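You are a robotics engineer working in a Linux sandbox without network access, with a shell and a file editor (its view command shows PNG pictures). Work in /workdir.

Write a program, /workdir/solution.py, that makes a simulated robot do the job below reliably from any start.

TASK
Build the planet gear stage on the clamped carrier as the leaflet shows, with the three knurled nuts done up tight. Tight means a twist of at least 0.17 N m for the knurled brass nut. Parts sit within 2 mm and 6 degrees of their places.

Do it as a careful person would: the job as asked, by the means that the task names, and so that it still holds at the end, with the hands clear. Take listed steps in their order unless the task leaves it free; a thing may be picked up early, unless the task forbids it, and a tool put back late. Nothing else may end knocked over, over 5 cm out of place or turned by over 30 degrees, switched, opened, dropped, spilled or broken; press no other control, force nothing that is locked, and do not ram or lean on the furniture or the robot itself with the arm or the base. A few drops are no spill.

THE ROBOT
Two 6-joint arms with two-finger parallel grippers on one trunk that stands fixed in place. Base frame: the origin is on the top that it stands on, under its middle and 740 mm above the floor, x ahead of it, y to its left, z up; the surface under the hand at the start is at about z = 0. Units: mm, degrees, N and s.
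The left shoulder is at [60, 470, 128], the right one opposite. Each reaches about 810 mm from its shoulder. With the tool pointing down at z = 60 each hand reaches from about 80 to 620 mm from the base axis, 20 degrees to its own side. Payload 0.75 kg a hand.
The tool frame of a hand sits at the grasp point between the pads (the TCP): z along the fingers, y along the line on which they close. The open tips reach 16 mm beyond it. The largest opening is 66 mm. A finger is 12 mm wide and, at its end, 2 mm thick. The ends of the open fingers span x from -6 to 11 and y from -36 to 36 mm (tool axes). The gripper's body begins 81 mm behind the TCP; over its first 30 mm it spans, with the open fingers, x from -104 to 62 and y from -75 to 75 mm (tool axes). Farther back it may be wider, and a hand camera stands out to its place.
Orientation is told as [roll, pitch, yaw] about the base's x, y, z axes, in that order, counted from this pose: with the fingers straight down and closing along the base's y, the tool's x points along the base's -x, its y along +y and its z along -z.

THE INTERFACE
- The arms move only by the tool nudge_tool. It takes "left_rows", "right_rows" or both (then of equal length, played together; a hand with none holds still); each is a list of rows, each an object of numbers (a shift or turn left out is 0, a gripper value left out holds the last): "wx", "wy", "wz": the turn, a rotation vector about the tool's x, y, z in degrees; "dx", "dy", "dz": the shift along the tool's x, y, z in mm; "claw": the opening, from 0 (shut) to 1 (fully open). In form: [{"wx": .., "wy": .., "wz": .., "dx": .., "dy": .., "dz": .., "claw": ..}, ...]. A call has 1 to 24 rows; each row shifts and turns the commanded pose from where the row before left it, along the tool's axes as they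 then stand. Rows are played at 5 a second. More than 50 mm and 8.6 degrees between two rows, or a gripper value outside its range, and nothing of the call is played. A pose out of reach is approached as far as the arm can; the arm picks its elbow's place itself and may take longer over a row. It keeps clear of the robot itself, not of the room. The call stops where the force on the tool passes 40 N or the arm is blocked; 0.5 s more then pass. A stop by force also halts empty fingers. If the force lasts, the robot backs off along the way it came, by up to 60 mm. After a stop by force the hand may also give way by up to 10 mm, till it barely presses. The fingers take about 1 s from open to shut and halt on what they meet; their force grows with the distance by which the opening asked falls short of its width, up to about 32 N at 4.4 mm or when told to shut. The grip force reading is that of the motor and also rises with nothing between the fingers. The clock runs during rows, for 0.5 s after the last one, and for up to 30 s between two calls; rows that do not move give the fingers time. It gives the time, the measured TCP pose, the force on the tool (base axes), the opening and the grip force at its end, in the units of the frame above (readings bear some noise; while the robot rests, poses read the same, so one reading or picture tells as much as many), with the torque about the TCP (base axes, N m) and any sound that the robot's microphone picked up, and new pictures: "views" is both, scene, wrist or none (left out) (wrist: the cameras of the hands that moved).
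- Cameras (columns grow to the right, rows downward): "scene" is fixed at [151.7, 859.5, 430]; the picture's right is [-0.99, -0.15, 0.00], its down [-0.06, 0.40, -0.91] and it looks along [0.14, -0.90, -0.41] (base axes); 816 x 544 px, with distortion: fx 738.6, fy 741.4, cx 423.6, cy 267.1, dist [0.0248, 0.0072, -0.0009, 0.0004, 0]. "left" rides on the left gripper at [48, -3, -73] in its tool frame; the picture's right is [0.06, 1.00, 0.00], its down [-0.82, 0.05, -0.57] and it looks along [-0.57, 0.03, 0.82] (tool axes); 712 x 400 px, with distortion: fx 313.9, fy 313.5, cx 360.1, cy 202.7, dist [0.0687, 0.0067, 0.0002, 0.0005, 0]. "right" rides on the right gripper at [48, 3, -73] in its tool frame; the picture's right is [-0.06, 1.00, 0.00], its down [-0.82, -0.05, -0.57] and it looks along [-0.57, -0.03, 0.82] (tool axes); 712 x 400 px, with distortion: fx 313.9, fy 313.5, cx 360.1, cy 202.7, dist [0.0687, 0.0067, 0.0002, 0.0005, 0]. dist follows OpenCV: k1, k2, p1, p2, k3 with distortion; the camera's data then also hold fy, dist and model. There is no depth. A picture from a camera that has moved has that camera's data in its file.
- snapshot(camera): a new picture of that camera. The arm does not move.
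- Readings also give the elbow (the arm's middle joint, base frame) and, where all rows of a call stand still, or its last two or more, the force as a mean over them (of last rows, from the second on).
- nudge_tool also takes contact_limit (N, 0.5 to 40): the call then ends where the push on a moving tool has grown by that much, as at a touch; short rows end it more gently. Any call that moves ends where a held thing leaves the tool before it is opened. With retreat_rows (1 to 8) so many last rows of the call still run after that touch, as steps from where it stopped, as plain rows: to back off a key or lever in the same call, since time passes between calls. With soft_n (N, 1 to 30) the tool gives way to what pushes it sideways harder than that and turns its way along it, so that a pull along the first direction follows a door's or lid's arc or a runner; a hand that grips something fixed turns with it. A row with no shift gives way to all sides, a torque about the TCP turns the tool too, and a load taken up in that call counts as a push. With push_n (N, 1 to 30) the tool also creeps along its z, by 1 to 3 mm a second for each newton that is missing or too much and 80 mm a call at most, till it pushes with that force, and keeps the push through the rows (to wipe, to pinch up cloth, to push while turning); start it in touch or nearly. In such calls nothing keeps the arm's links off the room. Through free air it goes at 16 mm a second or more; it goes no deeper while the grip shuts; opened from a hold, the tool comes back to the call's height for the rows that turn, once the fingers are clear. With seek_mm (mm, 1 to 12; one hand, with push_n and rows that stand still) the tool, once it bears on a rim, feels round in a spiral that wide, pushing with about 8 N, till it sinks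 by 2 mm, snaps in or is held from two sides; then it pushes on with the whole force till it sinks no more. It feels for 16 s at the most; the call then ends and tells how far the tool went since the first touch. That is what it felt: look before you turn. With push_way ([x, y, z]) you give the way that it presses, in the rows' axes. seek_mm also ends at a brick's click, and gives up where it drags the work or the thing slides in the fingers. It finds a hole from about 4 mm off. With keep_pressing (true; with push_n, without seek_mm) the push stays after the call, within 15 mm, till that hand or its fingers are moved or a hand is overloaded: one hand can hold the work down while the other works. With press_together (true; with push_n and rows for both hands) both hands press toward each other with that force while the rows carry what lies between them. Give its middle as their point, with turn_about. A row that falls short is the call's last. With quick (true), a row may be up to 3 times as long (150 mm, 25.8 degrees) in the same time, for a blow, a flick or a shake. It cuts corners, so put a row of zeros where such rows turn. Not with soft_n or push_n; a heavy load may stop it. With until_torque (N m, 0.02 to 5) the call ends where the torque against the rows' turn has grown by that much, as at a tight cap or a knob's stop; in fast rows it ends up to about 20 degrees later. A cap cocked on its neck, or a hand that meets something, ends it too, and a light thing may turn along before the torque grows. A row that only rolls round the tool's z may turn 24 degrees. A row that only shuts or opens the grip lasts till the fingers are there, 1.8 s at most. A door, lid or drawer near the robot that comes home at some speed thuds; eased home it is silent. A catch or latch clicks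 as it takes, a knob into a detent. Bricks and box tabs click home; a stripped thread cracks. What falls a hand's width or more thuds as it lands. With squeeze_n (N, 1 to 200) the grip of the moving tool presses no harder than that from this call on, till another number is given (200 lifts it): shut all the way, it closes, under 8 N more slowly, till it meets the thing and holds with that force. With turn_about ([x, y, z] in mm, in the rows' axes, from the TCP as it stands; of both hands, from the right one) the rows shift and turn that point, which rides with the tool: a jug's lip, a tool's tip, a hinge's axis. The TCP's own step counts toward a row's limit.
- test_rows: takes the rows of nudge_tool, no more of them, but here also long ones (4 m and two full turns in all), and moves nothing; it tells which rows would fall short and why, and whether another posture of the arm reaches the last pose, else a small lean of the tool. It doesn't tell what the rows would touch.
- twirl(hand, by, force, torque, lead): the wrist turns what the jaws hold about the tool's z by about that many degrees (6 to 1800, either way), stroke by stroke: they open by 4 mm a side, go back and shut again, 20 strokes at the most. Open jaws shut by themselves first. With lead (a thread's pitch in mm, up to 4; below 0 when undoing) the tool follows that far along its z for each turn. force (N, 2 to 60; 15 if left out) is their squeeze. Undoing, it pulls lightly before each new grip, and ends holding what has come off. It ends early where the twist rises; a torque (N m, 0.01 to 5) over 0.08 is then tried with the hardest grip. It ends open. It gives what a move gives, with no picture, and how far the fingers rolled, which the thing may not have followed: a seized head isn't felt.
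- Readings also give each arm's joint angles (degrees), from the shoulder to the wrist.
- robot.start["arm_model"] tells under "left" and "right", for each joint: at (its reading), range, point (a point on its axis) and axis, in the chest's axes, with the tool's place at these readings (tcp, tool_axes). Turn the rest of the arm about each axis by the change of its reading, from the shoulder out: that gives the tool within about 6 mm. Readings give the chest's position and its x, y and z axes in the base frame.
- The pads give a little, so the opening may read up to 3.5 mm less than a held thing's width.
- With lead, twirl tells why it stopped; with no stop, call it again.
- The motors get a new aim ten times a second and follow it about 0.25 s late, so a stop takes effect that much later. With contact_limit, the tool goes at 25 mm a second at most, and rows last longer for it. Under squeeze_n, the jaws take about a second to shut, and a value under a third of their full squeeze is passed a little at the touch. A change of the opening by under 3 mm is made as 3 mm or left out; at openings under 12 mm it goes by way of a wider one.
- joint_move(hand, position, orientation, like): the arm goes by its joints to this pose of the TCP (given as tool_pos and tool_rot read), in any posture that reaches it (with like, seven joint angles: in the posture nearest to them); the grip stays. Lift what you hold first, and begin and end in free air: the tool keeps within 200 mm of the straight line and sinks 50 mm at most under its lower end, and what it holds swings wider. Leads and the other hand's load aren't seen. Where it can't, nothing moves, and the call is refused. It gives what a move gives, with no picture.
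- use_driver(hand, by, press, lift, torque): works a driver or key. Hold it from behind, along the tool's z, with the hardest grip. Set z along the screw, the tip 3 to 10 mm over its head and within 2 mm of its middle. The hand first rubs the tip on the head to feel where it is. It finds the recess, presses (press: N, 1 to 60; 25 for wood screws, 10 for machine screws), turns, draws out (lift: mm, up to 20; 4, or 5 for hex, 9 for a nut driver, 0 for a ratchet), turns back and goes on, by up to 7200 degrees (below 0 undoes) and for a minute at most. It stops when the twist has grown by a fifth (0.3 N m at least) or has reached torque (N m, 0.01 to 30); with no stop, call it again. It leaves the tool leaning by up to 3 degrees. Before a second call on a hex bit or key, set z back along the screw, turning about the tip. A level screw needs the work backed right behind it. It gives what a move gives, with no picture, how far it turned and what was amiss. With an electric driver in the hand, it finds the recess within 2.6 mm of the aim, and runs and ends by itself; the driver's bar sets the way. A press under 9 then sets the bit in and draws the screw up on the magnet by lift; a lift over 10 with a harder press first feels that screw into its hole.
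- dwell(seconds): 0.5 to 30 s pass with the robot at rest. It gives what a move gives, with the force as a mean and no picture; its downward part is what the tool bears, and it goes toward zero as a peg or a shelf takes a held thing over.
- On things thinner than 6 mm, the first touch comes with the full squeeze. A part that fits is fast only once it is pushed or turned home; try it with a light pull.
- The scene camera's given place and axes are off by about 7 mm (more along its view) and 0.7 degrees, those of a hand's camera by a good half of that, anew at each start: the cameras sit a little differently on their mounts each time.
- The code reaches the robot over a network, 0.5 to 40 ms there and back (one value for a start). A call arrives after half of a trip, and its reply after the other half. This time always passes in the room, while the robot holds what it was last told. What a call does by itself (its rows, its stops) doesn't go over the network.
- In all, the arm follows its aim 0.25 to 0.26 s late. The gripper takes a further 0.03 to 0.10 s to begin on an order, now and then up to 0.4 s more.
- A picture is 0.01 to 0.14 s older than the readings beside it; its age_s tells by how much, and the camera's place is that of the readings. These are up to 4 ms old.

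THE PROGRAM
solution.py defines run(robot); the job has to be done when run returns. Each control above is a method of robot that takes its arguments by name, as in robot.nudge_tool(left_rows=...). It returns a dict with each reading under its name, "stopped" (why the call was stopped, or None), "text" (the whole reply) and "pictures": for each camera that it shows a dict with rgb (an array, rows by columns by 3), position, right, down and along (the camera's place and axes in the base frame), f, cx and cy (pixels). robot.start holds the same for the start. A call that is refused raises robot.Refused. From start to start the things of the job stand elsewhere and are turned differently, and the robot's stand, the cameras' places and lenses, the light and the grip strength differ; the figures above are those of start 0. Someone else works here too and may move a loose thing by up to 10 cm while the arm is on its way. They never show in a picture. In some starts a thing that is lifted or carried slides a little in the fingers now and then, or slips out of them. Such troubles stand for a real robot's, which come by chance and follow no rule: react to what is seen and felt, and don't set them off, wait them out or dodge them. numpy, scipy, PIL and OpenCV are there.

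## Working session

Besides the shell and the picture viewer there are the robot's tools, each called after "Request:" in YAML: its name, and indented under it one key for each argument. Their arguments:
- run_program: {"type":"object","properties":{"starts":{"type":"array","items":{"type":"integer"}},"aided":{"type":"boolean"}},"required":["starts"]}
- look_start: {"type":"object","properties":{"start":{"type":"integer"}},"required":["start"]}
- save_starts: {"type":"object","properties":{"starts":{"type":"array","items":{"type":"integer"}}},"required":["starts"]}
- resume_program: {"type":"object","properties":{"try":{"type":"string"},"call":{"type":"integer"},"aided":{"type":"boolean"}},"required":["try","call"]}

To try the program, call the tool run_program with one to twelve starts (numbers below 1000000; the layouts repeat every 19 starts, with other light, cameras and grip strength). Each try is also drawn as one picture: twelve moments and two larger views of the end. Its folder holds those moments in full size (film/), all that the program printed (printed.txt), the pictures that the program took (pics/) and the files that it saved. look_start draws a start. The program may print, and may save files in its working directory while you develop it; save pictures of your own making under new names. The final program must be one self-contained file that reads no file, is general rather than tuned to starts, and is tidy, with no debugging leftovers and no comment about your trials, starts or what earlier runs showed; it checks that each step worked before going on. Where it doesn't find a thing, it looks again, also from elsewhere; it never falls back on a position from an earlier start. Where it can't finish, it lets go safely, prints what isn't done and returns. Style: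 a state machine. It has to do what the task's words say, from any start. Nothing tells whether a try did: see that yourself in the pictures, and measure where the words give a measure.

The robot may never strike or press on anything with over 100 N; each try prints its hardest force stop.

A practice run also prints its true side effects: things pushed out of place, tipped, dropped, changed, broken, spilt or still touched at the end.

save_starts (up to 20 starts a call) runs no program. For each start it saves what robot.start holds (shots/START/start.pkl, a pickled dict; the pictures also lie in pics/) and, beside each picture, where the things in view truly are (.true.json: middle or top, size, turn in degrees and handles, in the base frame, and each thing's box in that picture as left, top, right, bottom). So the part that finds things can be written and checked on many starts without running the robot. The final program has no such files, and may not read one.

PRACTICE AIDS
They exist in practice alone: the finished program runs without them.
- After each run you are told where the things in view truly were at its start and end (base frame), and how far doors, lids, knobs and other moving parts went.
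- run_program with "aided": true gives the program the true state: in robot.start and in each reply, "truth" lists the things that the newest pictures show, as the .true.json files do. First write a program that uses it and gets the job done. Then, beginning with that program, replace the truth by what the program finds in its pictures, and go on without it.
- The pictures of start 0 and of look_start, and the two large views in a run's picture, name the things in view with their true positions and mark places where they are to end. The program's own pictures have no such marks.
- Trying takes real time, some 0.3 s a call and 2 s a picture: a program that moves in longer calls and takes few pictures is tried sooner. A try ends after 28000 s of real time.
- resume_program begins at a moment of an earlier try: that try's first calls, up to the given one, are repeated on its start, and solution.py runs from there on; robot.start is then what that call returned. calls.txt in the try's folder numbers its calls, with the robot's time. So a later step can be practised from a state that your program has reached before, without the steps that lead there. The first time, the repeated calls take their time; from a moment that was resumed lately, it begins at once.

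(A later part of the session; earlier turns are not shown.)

```bash
cd /workdir; cat src/80_job.py
```

```text
# ---------------------------------------------------------------- the job

class State(Enum):
    LOCATE = auto()     # find the carrier
    CALIBRATE = auto()  # show it to both hands' cameras
    SEARCH = auto()     # look over the table
    CHOOSE = auto()     # pick a part for the next slot, and a way to take it
    APPROACH = auto()   # bring the hand over the part and make sure of it
    GRASP = auto()
    CARRY = auto()
    SET_DOWN = auto()   # leave the part where, or as, it is better to take
    INSERT = auto()     # feel for the hole, pin or stud
    LOWER = auto()      # bring the part down to its seat and let go
    START_NUT = auto()  # turn a nut onto its thread before the fingers first let go of it
    REACH_NUT = auto()  # bring the hand that can turn it best over it
    TURN_NUT = auto()   # one stroke of the wrist
    CHECK = auto()      # see that the part sits
    PRESS = auto()
    LOST = auto()       # the part has left the fingers
    BACK_OFF = auto()   # a move was stopped
    END = auto()


class Job:
    """The state machine; each state is the method of its name, which returns the next state."""

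    SCATTER = [0.4, 0.4, 0.4, 0.12, 0.12, 0.08]     # of the carrier's seen pose, beyond what the calibration explains
    SNUG = 0.17             # N m, as read: a nut that resists so much has met its seat
    TIGHT = 0.23            # N m, as read: the twist asked for, and what the wrist's friction may add
    PATIENCE = 14           # setbacks for one slot

    def __init__(self, robot):
        self.calibration = Calibration()
        self.arms = [Arm(robot, hand, self.calibration) for hand in HANDS]
        self.table = Table(self.calibration)
        self.survey = Survey(self.arms)
        self.planner = Planner(self.arms, self.table)
        self.state, self.resume = State.LOCATE, State.LOCATE
        self.todo, self.built = leaflet(), CARRIER
        self.arm = None         # the one at work
        self.move = None
        self.held = None        # the pose of the part in the fingers, in the tool's axes
        self.seen = None        # the pose in which the part was last seen on the carrier
        self.setbacks = self.searches = self.presses = 0
        self.turned = 0.0       # degrees through which the nut at hand has been run down
        self.stalls = []        # the greatest twist of each stroke in which it stood fast
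        self.trouble = None

    def run(self):
        while self.state is not State.END:
            self.step()
        self.end()

    def step(self):
        try:
            self.state = getattr(self, self.state.name.lower())()
        except Slipped:
            self.state = self.setback(State.LOST, 'it slipped from the fingers')
        except Blocked as blocked:
            if self.state is not State.BACK_OFF:
                self.resume = self.state
            self.state = self.setback(State.BACK_OFF, str(blocked))

    def setback(self, state, trouble):
        self.setbacks, self.trouble = self.setbacks + 1, trouble
        return state if self.setbacks < self.PATIENCE else State.END

    # ---- where things are

    @property
    def slot(self):
        return self.todo[0]

    @property
    def carrier(self):
        return self.calibration.carrier

    def standing(self, part):
        return shifted(part.frame, self.calibration.table * UP)

    @property
    def grasp_pose(self):
        return self.standing(self.move.part) @ self.move.hold

    def slot_pose(self, height):
        return self.slot.frame(self.carrier, height, self.move.turn)

    def aim(self, height):
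        """The tool's pose that puts the foot of the held part at a height in its slot."""
        return self.slot_pose(height) @ inverse(self.held)

    @property
    def height(self):
        return (self.arm.tool @ self.held)[2, 3] - self.calibration.table

    @property
    def seen_height(self):
        return self.seen[2, 3] - self.calibration.table

    @property
    def offset(self):
        return norm((self.arm.tool @ self.held)[:2, 3] - self.slot_pose(0)[:2, 3])

    # ---- looking

    def see_carrier(self, view, shape=None):
        cover = [] if self.held is None else [(self.slot.kind.shape, self.arm.tool @ self.held)]
        return self.arm.sight(view, shape or self.built, self.carrier, True, self.SCATTER, 0.3, cover).score >= 0.3

    def see_part(self, view):
        """Finds the part that is to be taken anew; tells whether it is there."""
        part = self.move.part
        scatter = [0.3, 0.3, 0.8, 1, 1, 8 if part.lying else 3 if part.period else 0.1]
        fit = self.arm.sight(view, part.shape, shifted(part.middle, self.calibration.table * UP), False, scatter, 0.25)
        if fit.score >= 0.25:
            part.place = self.calibration.watched[:2, 3]
            part.face(fit.pose)
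        return fit.score >= 0.25

    def see_held(self, view):
        """Finds how the part sits in the fingers, also if it has slid."""
        part, tool = self.move.part, self.arm.tool
        pinch = pose(None, apply(inverse(self.held), [3, 0, TIP - part.kind.hold / 2]))
        shape = part.shape.moved(*(UP * part.kind.height / 2 - pinch[:3, 3]))
        axes = np.kron(np.eye(2), tool[:3, :3])
        roll = 5 if part.kind is RING else 1.5
        near, far = (view.find(shape, tool @ self.held @ pinch, axes @ np.diag(np.square(spread)) @ axes.T)
                     for spread in ([1, 0.5, 1, roll / 2, 2, 1.5], [3, 0.7, 4.5, roll, 10, 4]))
        fit = far if far.score > near.score + 0.08 else near
        if fit.score > 0.3:
            self.held = inverse(tool) @ fit.pose @ inverse(pinch)

    def see_work(self):
        view = self.arm.view()
        self.see_carrier(view)
        self.see_held(view)

    def see_placed(self, view, height, leeway):
        """The fit of the part that was let go at about this height in its slot."""
        spread = np.diag(np.square([1.0, 1, leeway, 2, 2, 2]))
        return view.find(self.slot.kind.shape, self.slot_pose(height), spread, [(self.built, self.carrier)])

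    # ---- moving

    def use(self, arm):
        """Puts an arm to work, after the other has made room."""
        for other in self.arms:
            if other is not arm and self.arm is not arm:
                self.arm = other
                self.travel(outlook(other, 0, 230, 0), opening=FULL_OPENING)
        self.arm = arm

    def hand_points(self):
        points = np.vstack([BODY, finger_points(self.arm.opening)])
        if self.held is not None:
            points = np.vstack([points, apply(self.held, self.slot.kind.hoops).reshape(-1, 3)[::3]])
        return points

    def too_low(self, tool):
        """By how much the hand or its load would hang under the height of travel."""
        return CLEAR - apply(tool, self.hand_points())[:, 2].min()

    def travel(self, target, opening=None, look=False):
        """Goes to a pose at the height of travel, and round whatever stands higher."""
        arm = self.arm
        if self.too_low(arm.tool) > 15:
            arm.rise(self.too_low(arm.tool))
        if not arm.anchored:
            arm.anchor()
        descends = self.too_low(target) > 15
        over = arm.within_reach(shifted(target, UP * self.too_low(target) * descends))
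        inward = self.planner.inward(arm, over, self.hand_points())
        arm.go(over, inward=inward, opening=opening, look=look and not descends)
        if descends:
            arm.go(arm.within_reach(target), pace=20, look=look)

    def home_in(self, target, aside, below, above):
        """Dips to a pose, which target() gives, until the tool is near enough; tells whether it is."""
        for _ in range(5):
            miss = self.arm.tool[:3, 3] - target()[:3, 3]
            if norm(miss[:2]) < aside and -below < miss[2] < above:
                return True
            self.arm.dip(target(), rise=10 * (miss[2] < 8))
            self.arm.learn_lag(target())
        return norm(self.arm.tool[:3, 3] - target()[:3, 3]) < 2 * aside

    def let_go(self, opening):
        self.arm.grip(opening)
        self.held = None

    # ---- the states

    def locate(self):
        self.use(self.arms[1])
        self.survey.suspect(0.05, np.array([290.0, 0.0]), 110)
        while not self.survey.done:
            arm, tool = self.survey.next_view(self.arm)
            self.use(arm)
            self.travel(tool, opening=FULL_OPENING, look=True)
            arm.find_mount()
            frame = locate_carrier(arm.view())
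            if frame is not None:
                self.calibration.state[Calibration.CARRIER] = (*frame[:2, 3], 0, yaw_of(frame))
                if self.see_carrier(arm.view()):
                    return State.CALIBRATE
        self.trouble = 'the carrier was not found'
        return State.END

    def calibrate(self):
        for arm in sorted(self.arms, key=lambda arm: arm is not self.arm):
            self.use(arm)
            for back, height in ((130, 200), (50, 120)):
                out = unit((self.carrier[:3, 3] - arm.chain.shoulder) * (1, 1, 0))
                tool = pose(rot([0, 0, bearing_of(out)]) @ TOOL_DOWN, self.carrier[:3, 3] - back * out + height * UP)
                tools = np.array([shifted(tool, (ahead, 0, 0)) for ahead in range(0, 100, 5)])
                self.travel(tools[np.argmax(arm.margins(tools)[:, 0] > 2)], opening=FULL_OPENING, look=True)
                if back > 100:
                    arm.find_mount()
                view = arm.view()
                self.see_carrier(view)
                self.table.take_in(view)
        self.survey.suspect(1.0)
        return State.SEARCH

    def lacks(self, kind):
        return len(self.table.credible(kind)) < sum(slot.kind is kind for slot in self.todo)

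    def search(self):
        """The first search covers the whole table; later ones end when the part is found."""
        while not self.survey.done and (not self.searches or self.lacks(self.slot.kind)):
            arm, tool = self.survey.next_view(self.arm)
            self.use(arm)
            self.travel(tool, opening=FULL_OPENING, look=True)
            self.table.take_in(arm.view())
        self.searches += 1
        return State.CHOOSE

    def choose(self):
        if not self.todo:
            return State.END
        kind = self.slot.kind
        parts = self.table.credible(kind)[:sum(slot.kind is kind for slot in self.todo)]
        parts = [part for part in parts if part.score > min(0.3, parts[0].score / 2)]
        self.move = self.planner.fetch(self.slot, self.built, parts, self.arm)
        if np.isfinite(self.move.cost):
            return State.APPROACH
        self.setbacks += 3
        self.table.toppled.add(kind)
        self.table.parts = [part for part in self.table.parts if part not in parts]
        self.survey.suspect(1.0)
        return self.setback(State.SEARCH, 'it lies out of reach' if parts else 'it was not found')

    def approach(self):
        move, part = self.move, self.move.part
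        self.use(move.arm)
        self.travel(self.grasp_pose @ pose(None, [0, 0, -110]), opening=FULL_OPENING, look=True)
        view = self.arm.view()
        rivals = [other.score for other in self.table.take_in(view)
                  if overlap(other, part) and (other.kind, other.tilt) != (part.kind, part.tilt)]
        if settle(view, part, 8) < 0.35 or max(rivals, default=0) > max(part.score + 0.15, 0.45):
            return self.missing()
        self.calibration.watch(part.place, 5)
        self.see_part(view)
        over = apply(part.frame, part.kind.hoops)[..., 2].max() - apply(self.grasp_pose, [3, 0, TIP])[2] + 10
        self.arm.go(shifted(self.grasp_pose, over * UP), pace=25, opening=part.span + 24, look=True)
        return State.GRASP if self.see_part(self.arm.view()) else self.missing()

    def missing(self):
        """The part is not where it was seen."""
        part = self.move.part
        self.table.parts = [other for other in self.table.parts
                            if not (overlap(other, part) and (other.kind, other.tilt) == (part.kind, part.tilt))]
        self.table.toppled.add(part.kind)
        self.planner.shunned.append((self.arm, self.grasp_pose))
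        self.survey.suspect(0.3, part.place)
        return self.setback(State.SEARCH, 'it was not where it had been seen')

    def grasp(self):
        arm, part, hold = self.arm, self.move.part, self.move.hold
        arm.dip(self.grasp_pose, look=True)
        self.see_part(arm.view())
        arm.learn_lag(self.grasp_pose)
        self.home_in(lambda: self.grasp_pose, 2.0, 2.5, 1.5)
        arm.grip(0, squeeze_n=200)
        least = Arm.EMPTY if part.tilt else part.kind.width - 4
        if not least < arm.opening < part.span + 3:
            self.let_go(part.span + 16)
            self.planner.shunned.append((arm, arm.tool))
            return self.setback(State.CHOOSE, 'the fingers did not close on it')
        arm.laden = True
        self.table.forget(part)
        self.held = inverse(arm.tool) @ self.standing(part)
        self.held[1, 3] -= apply(self.held @ hold, [3, 0, TIP - 3])[1]
        arm.rise(max(self.too_low(arm.tool), 30), look=True)
        self.see_held(arm.view())
        return State.SET_DOWN if self.move.rest else State.CARRY

    def set_down(self):
        arm, rest = self.arm, self.move.rest

        def target():
            return self.standing(rest) @ inverse(self.held)

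        self.travel(shifted(target(), 25 * UP), look=True)
        self.see_held(arm.view())
        for attempt in range(4):
            arm.dip(shifted(target(), -UP * (1 + attempt)), rise=10 * (attempt > 0))
            if arm.tool[2, 3] < target()[2, 3] + 1.5:
                break
        place = (arm.tool @ self.held @ pose(None, UP * rest.kind.height / 2))[:2, 3]
        self.let_go(arm.opening + 18)
        arm.rise(40, pace=15)
        self.table.parts.append(replace(rest, tilt=rest.tilt * (rest.tilt > 45), place=place, score=1.0))
        return self.setback(State.CHOOSE, self.trouble or 'it could not be brought within easy reach')

    def carry(self):
        self.travel(self.aim(CLEAR), look=True)
        self.see_work()
        self.arm.go(self.arm.within_reach(self.aim(self.slot.clear)), pace=15, look=True)
        self.see_work()
        return State.INSERT

    @property
    def entered(self):
        return self.height < self.slot.entry - (2.0 if self.slot.kind is NUT else 2.5) and self.offset < 3.5

    def insert(self):
        """Dips the part at its hole; where it lands on the rim, small rounds shake it in."""
        arm, entry = self.arm, self.slot.entry
        arm.dip(self.aim(entry + 4), rise=12, look=True)
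        self.see_work()
        arm.learn_lag(self.aim(entry + 4))
        for attempt in range(8):
            arm.dip(self.aim(entry - 5), rise=15 * (attempt > 0))
            arm.learn_lag(self.aim(self.height))
            lag = arm.lag
            for turn in range(3):
                if self.entered or self.offset > (2.6 if self.slot.kind is RING else 1.6):
                    break
                self.wiggle(self.height - 6 - turn, 1.5 + turn / 2, turn > 0)
                arm.learn_lag(self.aim(self.height), 1)
            if self.entered:
                return State.START_NUT if self.slot.kind is NUT else State.LOWER
            arm.lag = lag
            if attempt % 2:
                arm.rise(8, pace=8, look=True)
                self.see_work()
        return self.start_over('it did not go in')

    def wiggle(self, height, circle, twists):
        """Pushes the held part down in a small round; a gear or the plate may also be turned to and fro."""
        twist = {PLANET: 8, RING: 5, SUN: 14, PLATE: 3}.get(self.slot.kind, 0) * twists
        self.arm.dip(self.aim(height), circle=circle, twist=twist, about=self.slot_pose(height)[:3, 3])

    def start_over(self, trouble):
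        """Takes the held part back to the table, to be taken in another way."""
        self.planner.shunned.append((self.arm, self.arm.tool))
        self.arm.rise(max(self.too_low(self.arm.tool), 10), pace=12)
        return self.setback(State.SET_DOWN if self.plan_rest() else State.END, trouble)

    def plan_rest(self):
        """Finds a place on the table for the held part."""
        way = Move(0.0, self.arm, replace(self.move.part, place=self.arm.tool[:2, 3]), inverse(self.held))
        self.move = replace(self.move, rest=self.planner.shift([way], {arm: 0.0 for arm in self.arms}).rest)
        return self.move.rest is not None

    def lower(self):
        arm, slot, stuck = self.arm, self.slot, 0
        while self.height > slot.loose + 1.2 and stuck < 5:
            before = self.height
            self.wiggle(max(before - 7 - stuck, slot.loose - 1 - 2 * stuck), (1.2 + 0.4 * stuck) * (stuck > 0), stuck > 1)
            arm.learn_lag(self.aim(self.height), 0.5)
            stuck = stuck + 1 if before - self.height < 1 else 0
        if self.height > slot.loose + 5 and slot.kind is not BEARING:
            arm.rise(max(self.too_low(arm.tool), 10), pace=8)
            return self.setback(State.CARRY, 'it jammed on its way down')
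        arm.dip(self.aim(self.height))
        self.let_go(slot.kind.width + 6)
        return State.CHECK

    def start_nut(self):
        arm = self.arm
        arm.dip(self.aim(self.height - 3))
        arm.roll(min(60, roll_allowed(lean_of(arm.tool)), arm.chain.room_to_roll(arm.angles, 1)), 12)
        if not self.entered:
            return self.setback(State.CARRY, 'it did not take the thread')
        self.seen, self.turned, self.stalls = self.slot_pose(self.height), 0.0, []
        self.let_go(NUT.width + 10)
        return State.REACH_NUT

    def reach_nut(self):
        move = self.planner.strokes(self.slot, self.built, self.arm)
        if not np.isfinite(move.cost):
            self.trouble = 'no hand can turn it'
            return State.END
        self.move = replace(move, part=self.move.part)
        self.use(move.arm)
        self.travel(shifted(self.stroke_start(), 22 * UP), opening=NUT.width + 10, look=True)
        return State.TURN_NUT

    def stroke_start(self):
        return self.slot_pose(self.seen_height) @ self.move.hold

    def turn_nut(self):
        arm, view = self.arm, self.arm.view()
        self.see_carrier(view)
        fit = self.see_placed(view, self.seen_height, 1.5)
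        if fit.score < 0.3:
            return self.setback(State.CHECK, 'it was not seen on its stud')
        self.seen = fit.pose
        if not self.home_in(self.stroke_start, 1.8, 1.5, 2.0):
            return self.setback(State.REACH_NUT, 'the hand did not get round it')
        start = arm.chain.room_to_roll(arm.angles, 1)
        arm.grip(0, squeeze_n=200)
        if arm.opening > NUT.width - 4:
            self.judge(self.stroke())
        kept_hold = arm.opening > NUT.width - 4
        arm.grip(NUT.width + 10)
        if self.tight:
            return State.CHECK
        if not kept_hold:
            return self.setback(State.REACH_NUT, 'the fingers came off it')
        if self.turned > 4500 or len(self.stalls) > 12:
            self.turned, self.stalls = 3000, self.stalls[:6]
            self.planner.shunned.append((arm, arm.tool))
            return self.setback(State.REACH_NUT, 'it did not come tight')
        arm.roll(arm.chain.room_to_roll(arm.angles, 1) - start, look=True)
        return State.TURN_NUT

    def stroke(self):
        """Turns the nut in the fingers, near its seat in steps; gives the twist after each of these.

        Fingers that slip on the knurl roll off it, so the stroke ends soon after the nut resists.
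        """
        arm, twists = self.arm, [0.0]
        free = 0 if self.stalls else np.clip((self.seen_height - self.slot.seat - 0.3) * 360 / PITCH, 0, self.move.span)
        if free:
            arm.roll(free)
        place, left = arm.tool[:2, 3], self.move.span - free
        while left > 4 and norm(arm.tool[:2, 3] - place) < 2:
            step = min(4.5 if self.stalls or max(twists[-3:]) > 0.13 else 12, left)
            arm.roll(step, step / 2.5, still=2)
            twists.append(arm.twist)
            left -= step
            if max(twists) > self.SNUG:
                left = min(left, 30)
            else:
                place = arm.tool[:2, 3]
        self.turned += self.move.span if max(twists) < self.SNUG else 60
        return np.array(twists[-8:])

    def judge(self, twists):
        """Takes note of a stroke in which the fingers rode over the knurl: the nut then holds all that they can give."""
        if twists.max() < 0.13:
            self.stalls = []
        elif twists.max() > self.SNUG and (np.maximum.accumulate(twists) - twists).max() > 0.05:
            self.stalls.append(twists.max())

    @property
    def tight(self):
        return len(self.stalls) >= 4 and max(self.stalls) > self.TIGHT

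    def check(self):
        """Looks at the part in its slot, if need be from several sides."""
        arm, slot = self.arm, self.slot
        arm.rise(max(CLEAR - apply(arm.tool, [3, 0, TIP])[2], 10), pace=15, look=True)
        for side in (-1, 1, None):
            view = arm.view()
            self.see_carrier(view)
            seated, raised = (self.see_placed(view, slot.seat + by, 3) for by in (0, 7))
            fit = raised if raised.score > seated.score + 0.1 else seated
            miss = step_between(self.slot_pose(slot.seat), fit.pose)
            if fit.score > 0.4 and norm(miss[:2]) < 3:
                break
            if side is None:
                return self.setback(State.LOST, 'it was not seen in its place')
            self.look_from(side)
        self.seen = fit.pose
        if slot.kind is NUT and not self.tight:
            return State.REACH_NUT
        if miss[2] > 3 and slot.kind is not NUT and self.presses < 3:
            return State.PRESS
        if miss[2] > 3:
            self.trouble = 'it stands too high'
            return State.END
        self.built = self.built + slot.kind.shape.moved(*slot.place, slot.seat, self.move.turn)
        self.todo, self.planner.shunned = self.todo[1:], []
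        self.setbacks, self.presses, self.trouble = 0, 0, None
        return State.CHOOSE

    def look_from(self, side):
        """Looks at the slot from the left or the right of where the hand is."""
        place = self.slot_pose(0)[:3, 3]
        tools = np.array([spun(self.arm.tool, side * turn, place) for turn in range(70, -1, -10)])
        self.travel(tools[np.argmax(self.arm.margins(tools).min(-1) > 1.5)], opening=FULL_OPENING, look=True)

    def press(self):
        """Pushes the part home with the fingertips."""
        arm, kind = self.arm, self.slot.kind
        top = self.slot_pose(self.seen_height + kind.hold) @ self.move.hold
        self.presses += 1
        arm.go(arm.within_reach(shifted(top, 22 * UP)), pace=15, opening=kind.straddle)
        self.home_in(lambda: shifted(top, 7 * UP), 1.5, 3, 4)
        for depth in (3, 8 + 5 * self.presses):
            arm.dip(shifted(top, -depth * UP))
        arm.dip(shifted(top, 2 * UP), opening=kind.width + 6)
        return State.CHECK

    def lost(self):
        arm = self.arm
        arm.grip(0)
        if self.held is not None and arm.opening > Arm.EMPTY:
            arm.laden = True
            return State.SET_DOWN if self.move.rest else State.CARRY
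        self.held = None
        self.table.toppled.add(self.slot.kind)
        self.survey.suspect(0.3, arm.tool[:3, 3])
        return State.SEARCH

    def back_off(self):
        arm = self.arm
        self.planner.shunned.append((arm, arm.tool))
        if self.held is None and arm.opening < self.slot.kind.width + 4:
            arm.grip(self.slot.kind.width + 6)
        arm.rise(max(self.too_low(arm.tool), 15), pace=12)
        arm.anchor()
        if self.held is not None:
            return State.CARRY if self.setbacks % 2 and not self.move.rest or not self.plan_rest() else State.SET_DOWN
        if self.resume in (State.LOWER, State.START_NUT, State.REACH_NUT, State.TURN_NUT, State.CHECK, State.PRESS):
            return State.CHECK
        return self.resume if self.resume in (State.LOCATE, State.CALIBRATE, State.SEARCH) else State.CHOOSE

    def end(self):
        """Lets go of what is held, takes the hands clear, and says how far the job got."""
        for action in (self.put_away, lambda: self.use(None)):
            try:
                action()
            except (Blocked, Slipped):
                self.held = None
        if self.todo:
            names = ', '.join(slot.kind.name for slot in self.todo)
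            print(f'Not done: {names}. Stopped at the {self.slot.kind.name}, as {self.trouble}.')
        else:
            print('The stage is built and the three nuts are tight.')

    def put_away(self):
        trouble = self.trouble
        if self.held is not None and self.plan_rest():
            self.set_down()
        self.trouble = trouble


def run(robot):
    Job(robot).run()
```

```bash
cd /workdir; cat src/40_shapes.py src/45_spotting.py src/65_table.py
```

```text
# ---------------------------------------------------------------- the carrier and the parts

DISC = 24.0                                   # height of the carrier's disc over the table
PIN_ANGLES, PIN_CIRCLE = (0, 120, 240), 27.0
STUD_ANGLES, STUD_CIRCLE = (60, 180, 300), 28.95
PITCH = 1.0                                   # of the studs' thread
ALL, NEAR, FAR = Shape.ALL, Shape.NEAR, Shape.FAR


def carrier_shape():
    """The carrier, about the point of the table under its middle; x points at a pin's hole."""
    rims = [(0, 0, 57.25, DISC, ALL, 1), (0, 0, 5.28, DISC - 0.6, ALL, 1.5)]
    sides, lines, tubes = [], [], [(0, 0, 0, 56.5, 10, DISC - 1)]
    for pin, stud in zip(PIN_ANGLES, STUD_ANGLES):
        rims.append((*polar(PIN_CIRCLE, pin), 5.25, DISC - 0.6, ALL, 1.5))
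        x, y = polar(STUD_CIRCLE, stud)
        rims += [(x, y, 5.85, DISC, NEAR, 0.7), (x, y, 6.0, DISC + 19.5, ALL, 0.5), (x, y, 2.85, DISC + 38.8, FAR, 0.5)]
        sides += [(x, y, 5.85, DISC + 1, DISC + 18, 0.7), (x, y, 3.0, DISC + 21, DISC + 38, 0.7)]
        tubes += [(x, y, 0, 5.8, DISC, DISC + 19.5), (x, y, 0, 2.85, DISC, DISC + 38.8)]
    for a in (-1, 1):
        lines.append(((62.9 * a, -82, 10.2), (62.9 * a, 82, 10.2), (-a, 0, 0), 0.7))
        tubes += [(0, a * y, 0, 12, 10, 22) for y in (60, 72, 80)]
        for b in (-1, 1):
            lines.append(((14 * b, 90.6 * a, 10.2), (55 * b, 90.6 * a, 10.2), (0, -a, 0), 0.7))
            rims += [(51.7 * a, 79.6 * b, 4.3, 13.6, FAR, 0.7), (51.7 * a, 79.6 * b, 4.3, 10.4, NEAR, 0.7)]
    return Shape(rims, sides, lines, tubes)


CARRIER = carrier_shape()
BASE = np.array([63.0, 91.0])                 # half the size of the carrier's base plate
STAGE_TOP = DISC + 58                         # nothing on the carrier rises above this


def turned(rims, sides, tubes):
    """A shape made of circles, cylinders and tubes about one axis."""
    return Shape([(0, 0, *rim) for rim in rims], [(0, 0, *side) for side in sides], (),
                 [(0, 0, *tube) for tube in tubes])


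def hoop(radius, z):
    return [(*polar(radius, angle), z) for angle in range(0, 360, 15)]


# redness, blueness and brightness of each metal's warmest spots, counted from the table's
STEEL, DARK_STEEL, BRONZE, BRASS = (0.25, 0.09, 0.1), (0.1, 0.13, -0.65), (0.65, -0.68, -0.55), (0.45, -0.5, -0.1)


@dataclass(frozen=True, eq=False)
class Kind:
    name: str
    colour: tuple
    profile: tuple      # radius, lower and upper end of each cylinder of its body
    bore: float
    shape: Shape        # its edges as seen from above
    width: float        # between the fingers that hold it
    hold: float         # how far below its top the fingertips go
    straddle: float     # the opening at which the fingertips can press on its top
    tilts: tuple = (0,)     # how it can rest on the table
    period: float = 0       # the turn after which it fits again; 0 if any turn will do

    @property
    def height(self):
        return self.profile[-1][2]

    @property
    def radius(self):
        return max(radius for radius, _, _ in self.profile)

    @property
    def reversible(self):
        return len(self.profile) == 1

    @cached_property
    def outline(self):
        """Its plain edges, good from any side."""
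        rims = [(radius, z, ALL, 0.7) for radius, *ends in self.profile for z in ends]
        rims += [(self.bore, z, ALL, 1) for z in (0, self.height) if self.bore]
        return turned(rims, [(radius, z0 + 0.5, z1 - 0.5, 1) for radius, z0, z1 in self.profile if z1 - z0 > 4],
                      [(self.bore and self.bore + 0.3, radius - 0.2, z0 + 0.2, z1 - 0.2) for radius, z0, z1 in self.profile])

    @cached_property
    def hoops(self):
        """Points round both ends of each cylinder."""
        return np.array([hoop(radius, z0) + hoop(radius, z1) for radius, z0, z1 in self.profile])

    def rest(self, tilt):
        """Its pose when it rests with its middle over the origin and its top end tilted towards x."""
        frame = pose(rot([0, tilt, 0])) @ pose(None, [0, 0, -self.height / 2])
        return shifted(frame, -UP * apply(frame, self.hoops)[..., 2].min())


PIN = Kind('pin', STEEL, ((5, 0, 39),), 0,
           turned([(3.8, 39, ALL, 1), (4.96, 37.7, NEAR, 1), (4.92, 0.5, NEAR, 0.7)], [(4.92, 2, 37, 0.7)],
                  [(0, 3.5, 0, 38.5), (0, 4.7, 2, 37)]), 10, 14, 0, (0, 90))
BUSH = Kind('bush', BRONZE, ((10.9, 0, 2), (7.45, 2, 19)), 5.2,
            turned([(10.8, 1.6, ALL, 1), (7.42, 1.8, NEAR, 0.5), (6.85, 19, ALL, 0.7), (5.17, 18.9, ALL, 1)],
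                   [(7.42, 3, 18, 1)], [(5.5, 7.1, 1, 18.3), (5.5, 10.3, 0, 1.2)]), 15, 10, 12, (0, 101, 180))
PLANET = Kind('planet', STEEL, ((16.2, 0, 16),), 8,
              turned([(12.58, 16, ALL, 1), (8.37, 16, NEAR, 1), (7.6, 15, FAR, 1), (7.85, 0, FAR, 0.4)], [],
                     [(8.6, 12, 0, 15.7), (8.6, 15, 1, 13)]), 33, 10, 19, (0, 90))
RING = Kind('ring', DARK_STEEL, ((53, 0, 18),), 40.5,
            turned([(53, 18, ALL, 1), (52.9, 0, NEAR, 1), (44.8, 18, FAR, 0.3)], [(53, 1, 17, 1)],
                   [(45.5, 52.5, 0, 17.5), (41, 46, 1, 15)]), 12.5, 9, 0)
SUN = Kind('sun', STEEL, ((5, 0, 10), (13, 10, 26.5), (7, 26.5, 38.5), (5, 38.5, 54)), 0,
           turned([(3.75, 54, ALL, 1), (4.96, 52.5, NEAR, 1), (7.0, 38.6, ALL, 1), (9.47, 26.8, ALL, 1),
                   (6.92, 26.8, NEAR, 1)], [(4.96, 40, 52, 0.7), (6.92, 28, 37, 0.7)],
                  [(0, 3.5, 0, 53.5), (0, 4.7, 0, 52), (0, 6.7, 10, 38), (0, 9.2, 10, 26.3), (0, 12, 11, 24)]),
           10, 12, 0, (0, 90))
PLATE = Kind('plate', STEEL, ((37.8, 0, 8), (16.3, 8, 17)), 7.1,
             turned([(37.65, 8, ALL, 1), (37.8, 0, NEAR, 0.4), (16.4, 17, ALL, 0.7), (13.4, 16, ALL, 0.7),
                     (16.15, 8, NEAR, 0.7), (7.13, 9, ALL, 1)], [(16.15, 9, 16, 0.7)],
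                    [(14, 15.7, 7, 16.5), (7.6, 37.2, 0, 7.6)])
             + Shape([(*polar(PIN_CIRCLE, angle), 5.4, 8, ALL, 1.5) for angle in PIN_ANGLES]
                     + [(*polar(STUD_CIRCLE, angle), 3.6, 8, ALL, 1.5) for angle in STUD_ANGLES]), 32.5, 7, 27, period=120)
BEARING = Kind('bearing', STEEL, ((13, 0, 8),), 5.2,
               turned([(12.93, 8, ALL, 1), (10.63, 8, ALL, 1), (7.58, 8, ALL, 1), (5.22, 8, ALL, 1)],
                      [(12.95, 0.5, 7, 0.4)], [(5.5, 12.6, 0, 7.7)]), 26, 5, 17, (0, 90))
NUT = Kind('nut', BRASS, ((6.9, 0, 10.8), (12, 10.8, 22)), 3.4,
           turned([(11.65, 22, ALL, 1), (3.39, 22, ALL, 1.5), (12.0, 10.8, NEAR, 0.7), (6.9, 0, NEAR, 0.7)],
                  [(12.0, 11.5, 21, 0.7), (6.9, 0.5, 10, 0.7)], [(3.6, 11.4, 11, 21.7), (3.6, 6.6, 0, 11)]),
           24, 9, 12, (0, 90, 180))
KINDS = (PIN, BUSH, PLANET, RING, SUN, PLATE, BEARING, NUT)


@dataclass(frozen=True, eq=False)
class Slot:
    """A part's place on the carrier; heights are those of the part's foot over the table."""

    kind: Kind
    place: tuple
    seat: float
    entry: float        # where it first meets a close fit
    loose: float        # where the fingers let go of it

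    @property
    def clear(self):
        """Where it hangs over all that is on the carrier."""
        return max(self.entry + 16, DISC + 48)

    def frame(self, carrier, height, turn=0.0):
        return carrier @ upright(*self.place, height, turn)


def leaflet():
    """The slots in the order of the leaflet's steps."""
    pins = [tuple(polar(PIN_CIRCLE, angle)) for angle in PIN_ANGLES]
    studs = [tuple(polar(STUD_CIRCLE, angle)) for angle in STUD_ANGLES]
    steps = [(PIN, pins, -12, 0, -10), (BUSH, pins, 0, 27.5, 3), (PLANET, pins, 2, 19, 5), (RING, [(0, 0)], 0, 18, 9),
             (SUN, [(0, 0)], -10, 7, -8), (PLATE, [(0, 0)], 20, 39, 22), (BEARING, [(0, 0)], 29.5, 44, 34.5),
             (NUT, studs, 28, 39, 35)]
    return [Slot(kind, place, *(DISC + height for height in heights))
            for kind, places, *heights in steps for place in places]


# ---------------------------------------------------------------- spotting loose parts

@dataclass(eq=False)
class Part:
    """A loose part; heading is where its top end points if it lies, else its turn."""

    kind: Kind
    tilt: float
    place: np.ndarray
    heading: float = 0.0
    score: float = 0.0

    @property
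    def frame(self):
        return upright(*self.place, 0, self.heading) @ self.kind.rest(self.tilt)

    @property
    def middle(self):
        return self.frame @ pose(None, [0, 0, self.kind.height / 2])

    @property
    def shape(self):
        """Its edges about its middle."""
        return (self.kind.outline if self.tilt else self.kind.shape).moved(0, 0, -self.kind.height / 2)

    @property
    def lying(self):
        return self.tilt % 180 != 0

    @property
    def span(self):
        """How wide the fingers must open to pass it."""
        return 2 * self.kind.radius if self.tilt else self.kind.width

    @property
    def period(self):
        """The change of heading after which it is the same again; 0 if any will do."""
        return (180 if self.kind.reversible else 360) if self.lying else self.kind.period

    def face(self, frame):
        """Takes its heading from a pose in which it was seen."""
        if self.period:
            self.heading += wrap(bearing_of(frame[:2, 2 * self.lying]) - self.heading, self.period)

    def pieces(self, view):
        return view.project(apply(self.frame, self.kind.hoops))

    def shown(self, view):
        """How much of it, and of a margin round it, lies in the clear part of the view."""
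        pixels = self.pieces(view).reshape(-1, 2)
        return view.shows(pixels + 4 * unit(pixels - pixels.mean(0))).mean()


def patches(view, mask):
    """The middle and the area of each patch of a mask, and the way along which it stretches on the table."""
    mask = cv2.morphologyEx((mask & view.free).astype(np.uint8), cv2.MORPH_CLOSE, np.ones((3, 3)))
    for contour in cv2.findContours(mask, cv2.RETR_CCOMP, cv2.CHAIN_APPROX_NONE)[0]:
        if cv2.contourArea(contour, oriented=True) < -8:
            moments = cv2.moments(contour)
            along = np.linalg.eigh(np.cov(view.on_level(contour[:, 0], 10)[:, :2].T))[1][:, 1]
            yield np.array([moments['m10'], moments['m01']]) / moments['m00'], moments['m00'], bearing_of(along)


def guesses(view, toppled):
    """Parts that could make the patches of the view, roughly placed; those of a toppled kind may lie any way."""
    for mask in (view.marked, view.warm):
        for pixel, area, along in patches(view, mask):
            distance = norm(view.on_level(pixel, 10)[0] - view.eye)
            area *= (distance / view.focal[0]) ** 2
            for kind in KINDS if distance < 600 else ():
                if not 0.4 * kind.width ** 2 < area < 12 * kind.radius * max(kind.radius, kind.height / 1.5):
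                    continue
                for tilt in kind.tilts if kind in toppled else (0,):
                    part = Part(kind, tilt, np.zeros(2))
                    top_face = mask is view.warm and not tilt and kind.colour is STEEL
                    place = view.on_level(pixel, kind.height if top_face else part.middle[2, 3])[0, :2]
                    for turn in range(0, part.period if part.lying else 1, 30):
                        yield replace(part, place=place, heading=along + turn)


def agreement(view, part):
    """How well the colours bear out a part: it fills its outline, and the table shows round it."""
    pieces, scale = part.pieces(view), view.focal[0] / norm(part.frame[:3, 3] - view.eye)
    near, far = 1 + 2.5 * scale, 3 + 7 * scale
    corner = np.maximum(pieces.min((0, 1)) - far, 0).astype(int)
    window = tuple(slice(first, max(int(last), 0)) for first, last in zip(corner, pieces.max((0, 1)) + far))[::-1]
    free, tint, marked = view.free[window], view.tint[window], view.marked[window]
    if not free.any():
        return 0.0
    body = filled(pieces - corner, free.shape)
    ends = view.project(apply(part.frame, [hoop(part.kind.bore, z) for z in (0, part.kind.height)])) - corner
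    body &= ~(filled(ends[:1], free.shape) & filled(ends[1:], free.shape))
    apart = cv2.distanceTransform((~body).astype(np.uint8), cv2.DIST_L2, 3)
    inside, halo = body & free, (apart > near) & (apart < far) & free
    if inside.sum() < 12 or halo.sum() < 12:
        return 0.0
    warmest = tint[inside][np.argsort(-tint[inside][:, 0])[:inside.sum() // 8]]
    off_colour = norm((np.median(warmest, axis=0) - part.kind.colour) / (0.5, 0.5, 1.2))
    full = (marked | (tint[..., 2] < -0.15))[inside].mean()
    return full * (1 - marked[halo].mean()) ** 1.5 * np.exp(-off_colour ** 2)


def settle(view, part, leeway):
    """Shifts and turns the part on the table to where its edges fit the picture; scores it, and gives the edges' score."""
    shape, spread = part.shape, [leeway, leeway, 2, 1, 1, 15 if part.lying else 3]
    starts = [view.search(shape, part.middle @ upright(0, 0, 0, turn), 1.5 * leeway)
              for turn in np.arange(0, part.kind.period or 1, 10)]
    fit = max((view.fit(shape, start, spread, reaches=(3, 2, 2)) for start in starts), key=lambda fit: fit.score)
    part.place = view.on_level(view.project(fit.pose[:3, 3]), part.middle[2, 3])[0, :2]
    part.face(fit.pose)
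    part.score = np.sqrt(fit.score) * agreement(view, part)
    return fit.score


def overlap(a, b):
    return norm(a.place - b.place) < 0.8 * (a.kind.radius + b.kind.radius) + 8


def spot_parts(view, toppled=()):
    """The loose parts that the view shows."""
    tried, found = [], []
    for score, part in sorted(((agreement(view, part), part) for part in guesses(view, toppled)), key=lambda g: -g[0]):
        rivals = [other for other in tried if overlap(part, other)]
        alike = sum(other.kind is part.kind and other.tilt == part.tilt for other in rivals)
        if score > 0.15 and alike < 2 + part.lying and all(other.score < score + 0.2 for other in rivals):
            settle(view, part, 5)
            tried.append(part)
    for part in sorted(tried, key=lambda part: -part.score):
        if part.score > 0.3 and not any(overlap(part, other) for other in found):
            found.append(part)
    return [part for part in found if part.shown(view) > (0.7 if part.kind.radius > 30 else 0.95)]


# ---------------------------------------------------------------- the table

class Table:
    """What is known of the table: its loose parts, and how high other things rise on it."""

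    CELL, CORNER, SIZE = 8.0, np.array([-200.0, -720.0]), (125, 181)
    LEVELS = (240, 190, 150, 115, 85, 60, 40, 25, 12, 0)
    DOUBT = 0.25        # what a view takes from a part's score; a view that shows the part adds its own

    def __init__(self, calibration):
        self.calibration = calibration
        self.parts = []
        self.toppled = set()        # the kinds of which a part may not stand upright
        self.cells = self.CORNER + self.CELL * np.moveaxis(np.indices(self.SIZE), 0, -1)
        self.heights = np.full(self.SIZE, 300.0)

    def take_in(self, view):
        """Adds what a view shows; gives the parts in it."""
        carrier = self.calibration.carrier
        base = [(x * BASE[0], y * BASE[1], z) for x in (-1, 1) for y in (-1, 1) for z in (0, 12)]
        known = grown(filled([view.project(apply(carrier, base + hoop(40, STAGE_TOP)))], view.free.shape), 6)
        view.marked = view.marked & ~known | view.warm
        found = [part for part in spot_parts(view, self.toppled)
                 if (abs(apply(inverse(carrier), part.frame[:3, 3])[:2]) > BASE - 4).any()]
        self.carve(view, known | filled([piece for part in found for piece in part.pieces(view)], known.shape))
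        for part in self.parts:
            if part.shown(view) > 0.95 and norm(part.frame[:3, 3] - view.eye) < 520:
                part.score -= self.DOUBT
        for part in found:
            same = next((other for other in self.parts
                         if other.kind is part.kind and other.tilt == part.tilt and overlap(other, part)), None)
            if same:
                same.place, same.score = (same.place + part.place) / 2, same.score + part.score
                same.face(part.frame)
            else:
                self.parts.append(replace(part, score=part.score - self.DOUBT))
        self.parts = [part for part in self.parts if part.score > 0]
        return found

    def carve(self, view, known):
        """Lowers the heights wherever the view shows the bare table, or known things, through them."""
        doubtful = view.marked | (view.cast[..., 0] > 0.08) & (view.cast[..., 2] < 0) | (view.cast[..., 2] < -0.55)
        blocked = grown(doubtful & ~grown(known, 8) | ~view.free, 4)
        for level in self.LEVELS:
            pixels = view.project(np.insert(self.cells, 2, level + 3, axis=-1).reshape(-1, 3))
            clear = view.shows(pixels)
            clear[clear] = ~blocked[tuple(np.round(pixels[clear]).astype(int).T[::-1])]
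            self.heights[clear.reshape(self.SIZE) & (self.heights > level)] = level

    def forget(self, part):
        self.parts = [other for other in self.parts if not overlap(other, part)]

    def credible(self, kind):
        """The parts of a kind that the views bear out, the surest first."""
        parts = [part for part in self.parts if part.kind is kind and part.score > 0.12
                 and not any(overlap(part, other) and other.score > part.score for other in self.parts)]
        return sorted(parts, key=lambda part: -part.score)

    def relief(self, without=None):
        """How high things rise over each cell, with the carrier and the loose parts."""
        heights = self.heights.copy()
        local = (self.cells - self.calibration.carrier[:2, 3]) @ self.calibration.carrier[:2, :2]
        radius = np.linalg.norm(local, axis=-1)
        stamps = [((abs(local) < BASE + 4).all(-1), DISC), (radius < 58, DISC + 28), (radius < 44, STAGE_TOP)]
        for part in self.parts:
            if not (without and overlap(part, without)):
                points = apply(part.frame, part.kind.hoops).reshape(-1, 3)
                reach = np.linalg.norm(points[:, :2] - part.place, axis=1).max() + 5
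                stamps.append((np.linalg.norm(self.cells - part.place, axis=-1) < reach, points[:, 2].max()))
        for cells, height in stamps:
            heights[cells] = np.maximum(heights[cells], height)
        return heights

    def under(self, relief, points):
        index = np.clip(np.round((points[..., :2] - self.CORNER) / self.CELL).astype(int), 0, np.array(self.SIZE) - 1)
        return relief[index[..., 0], index[..., 1]]

    def widened(self, relief, by):
        size = 2 * round(by / self.CELL) + 1
        return cv2.dilate(relief, cv2.getStructuringElement(cv2.MORPH_ELLIPSE, (size, size)))

    def crowding(self, relief, points):
        """How badly each set of points runs into things or comes near them."""
        cost = 0.0
        for heights, weight in ((relief, 3.0), (self.widened(relief, 16), 0.7)):
            depth = np.clip((self.under(heights, points) - points[..., 2]) / 8, 0, 1)
            cost = cost + weight * (depth.max(-1) + 8 * depth.mean(-1))
        return cost


def outlook(arm, azimuth, radius, roll):
    """A pose from which the hand's camera looks over the table; azimuth counts towards the other arm."""
    azimuth *= -np.sign(arm.chain.shoulder[1])
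    turn = rot([0, 0, azimuth + roll]) @ TOOL_DOWN @ rot([0, 12, 0])
    return pose(turn, np.r_[arm.chain.shoulder[:2] + polar(radius, azimuth), 440] + HAND_LENGTH * turn[:, 2])


class Survey:
    """Keeps track of where a thing may lie unseen, and picks the views that show most of that."""

    def __init__(self, arms):
        self.spots = np.array([(x, y, 10.0) for x in range(-60, 701, 20) for y in range(-600, 601, 20)])
        apart = np.min([np.linalg.norm(self.spots[:, :2] - arm.chain.shoulder[:2], axis=1) for arm in arms], 0)
        self.area = (apart > 120) & (apart < 700) & (np.linalg.norm(self.spots, axis=1) > 90)
        self.doubt = np.zeros(len(self.spots))
        self.outlooks = [entry for arm in arms for entry in self.outlooks_of(arm)]

    def outlooks_of(self, arm):
        view = arm.view()
        room = cv2.distanceTransform(np.pad(view.free, 1).astype(np.uint8), cv2.DIST_L2, 3)
        for tool in [outlook(arm, azimuth, radius, roll) for azimuth in (-15, 10, 35, 55, 72)
                     for radius in (130, 220, 310, 400, 480) for roll in (-70, 0, 70)]:
            if arm.margins(tool).min() > 2:
                view.camera = tool @ arm.mount
                u, v = np.clip(np.round(view.project(self.spots)) + 1, 0, np.array(room.shape[::-1]) - 1).astype(int).T
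                distance = np.linalg.norm(self.spots - view.eye, axis=1)
                margin = room[v, u] * distance / view.focal[0]
                yield arm, tool, 0.9 * np.clip(margin / 40, 0, 1) * np.clip((620 - distance) / 170, 0, 1)

    def suspect(self, everywhere, near=None, spread=70.0):
        self.doubt = everywhere * self.area
        if near is not None:
            self.doubt = self.doubt + 30 * np.exp(-(np.linalg.norm(self.spots[:, :2] - near[:2], axis=1) / spread) ** 2 / 2)

    @property
    def done(self):
        return self.doubt[self.area].mean() < 0.05

    def next_view(self, active):
        """The arm and the pose that show most for the time that it takes to get there."""
        def worth(entry):
            arm, tool, shows = entry
            step = step_between(arm.tool, tool)
            return shows @ self.doubt / (3 + max(norm(step[:3]) / 150, norm(step[3:]) / 35) + 10 * (arm is not active))

        arm, tool, shows = max(self.outlooks, key=worth)
        self.doubt = self.doubt * (1 - shows)
        return arm, tool


def locate_carrier(view):
    """The carrier's rough pose, from its blue base plate, or None."""
    tint = view.tint
    blue = (tint[..., 1] > 0.2) & (tint[..., 1] - tint[..., 0] > 0.38) & (tint[..., 2] > -1.5) & view.free
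    blue = cv2.morphologyEx(blue.astype(np.uint8), cv2.MORPH_OPEN, np.ones((3, 3)))
    count, labels, stats, _ = cv2.connectedComponentsWithStats(grown(blue, 12).astype(np.uint8))
    for label in 1 + np.argsort(-stats[1:, cv2.CC_STAT_AREA])[:3]:
        pixels = np.argwhere((labels == label) & (blue > 0))[::4, ::-1]
        if len(pixels) < 50:
            break
        middle, size, angle = cv2.minAreaRect(view.on_level(pixels, 10)[:, :2].astype(np.float32))
        yaw = wrap(angle + 90 * (size[0] > size[1]), 180)
        fit = max((view.find(CARRIER, upright(*middle, 0, turn), np.diag(np.square([12.0, 12, 8, 3, 3, 4])))
                   for turn in (0, yaw, yaw + 180)), key=lambda fit: fit.score)
        if fit.score > 0.35:
            return fit.pose
    return None
```

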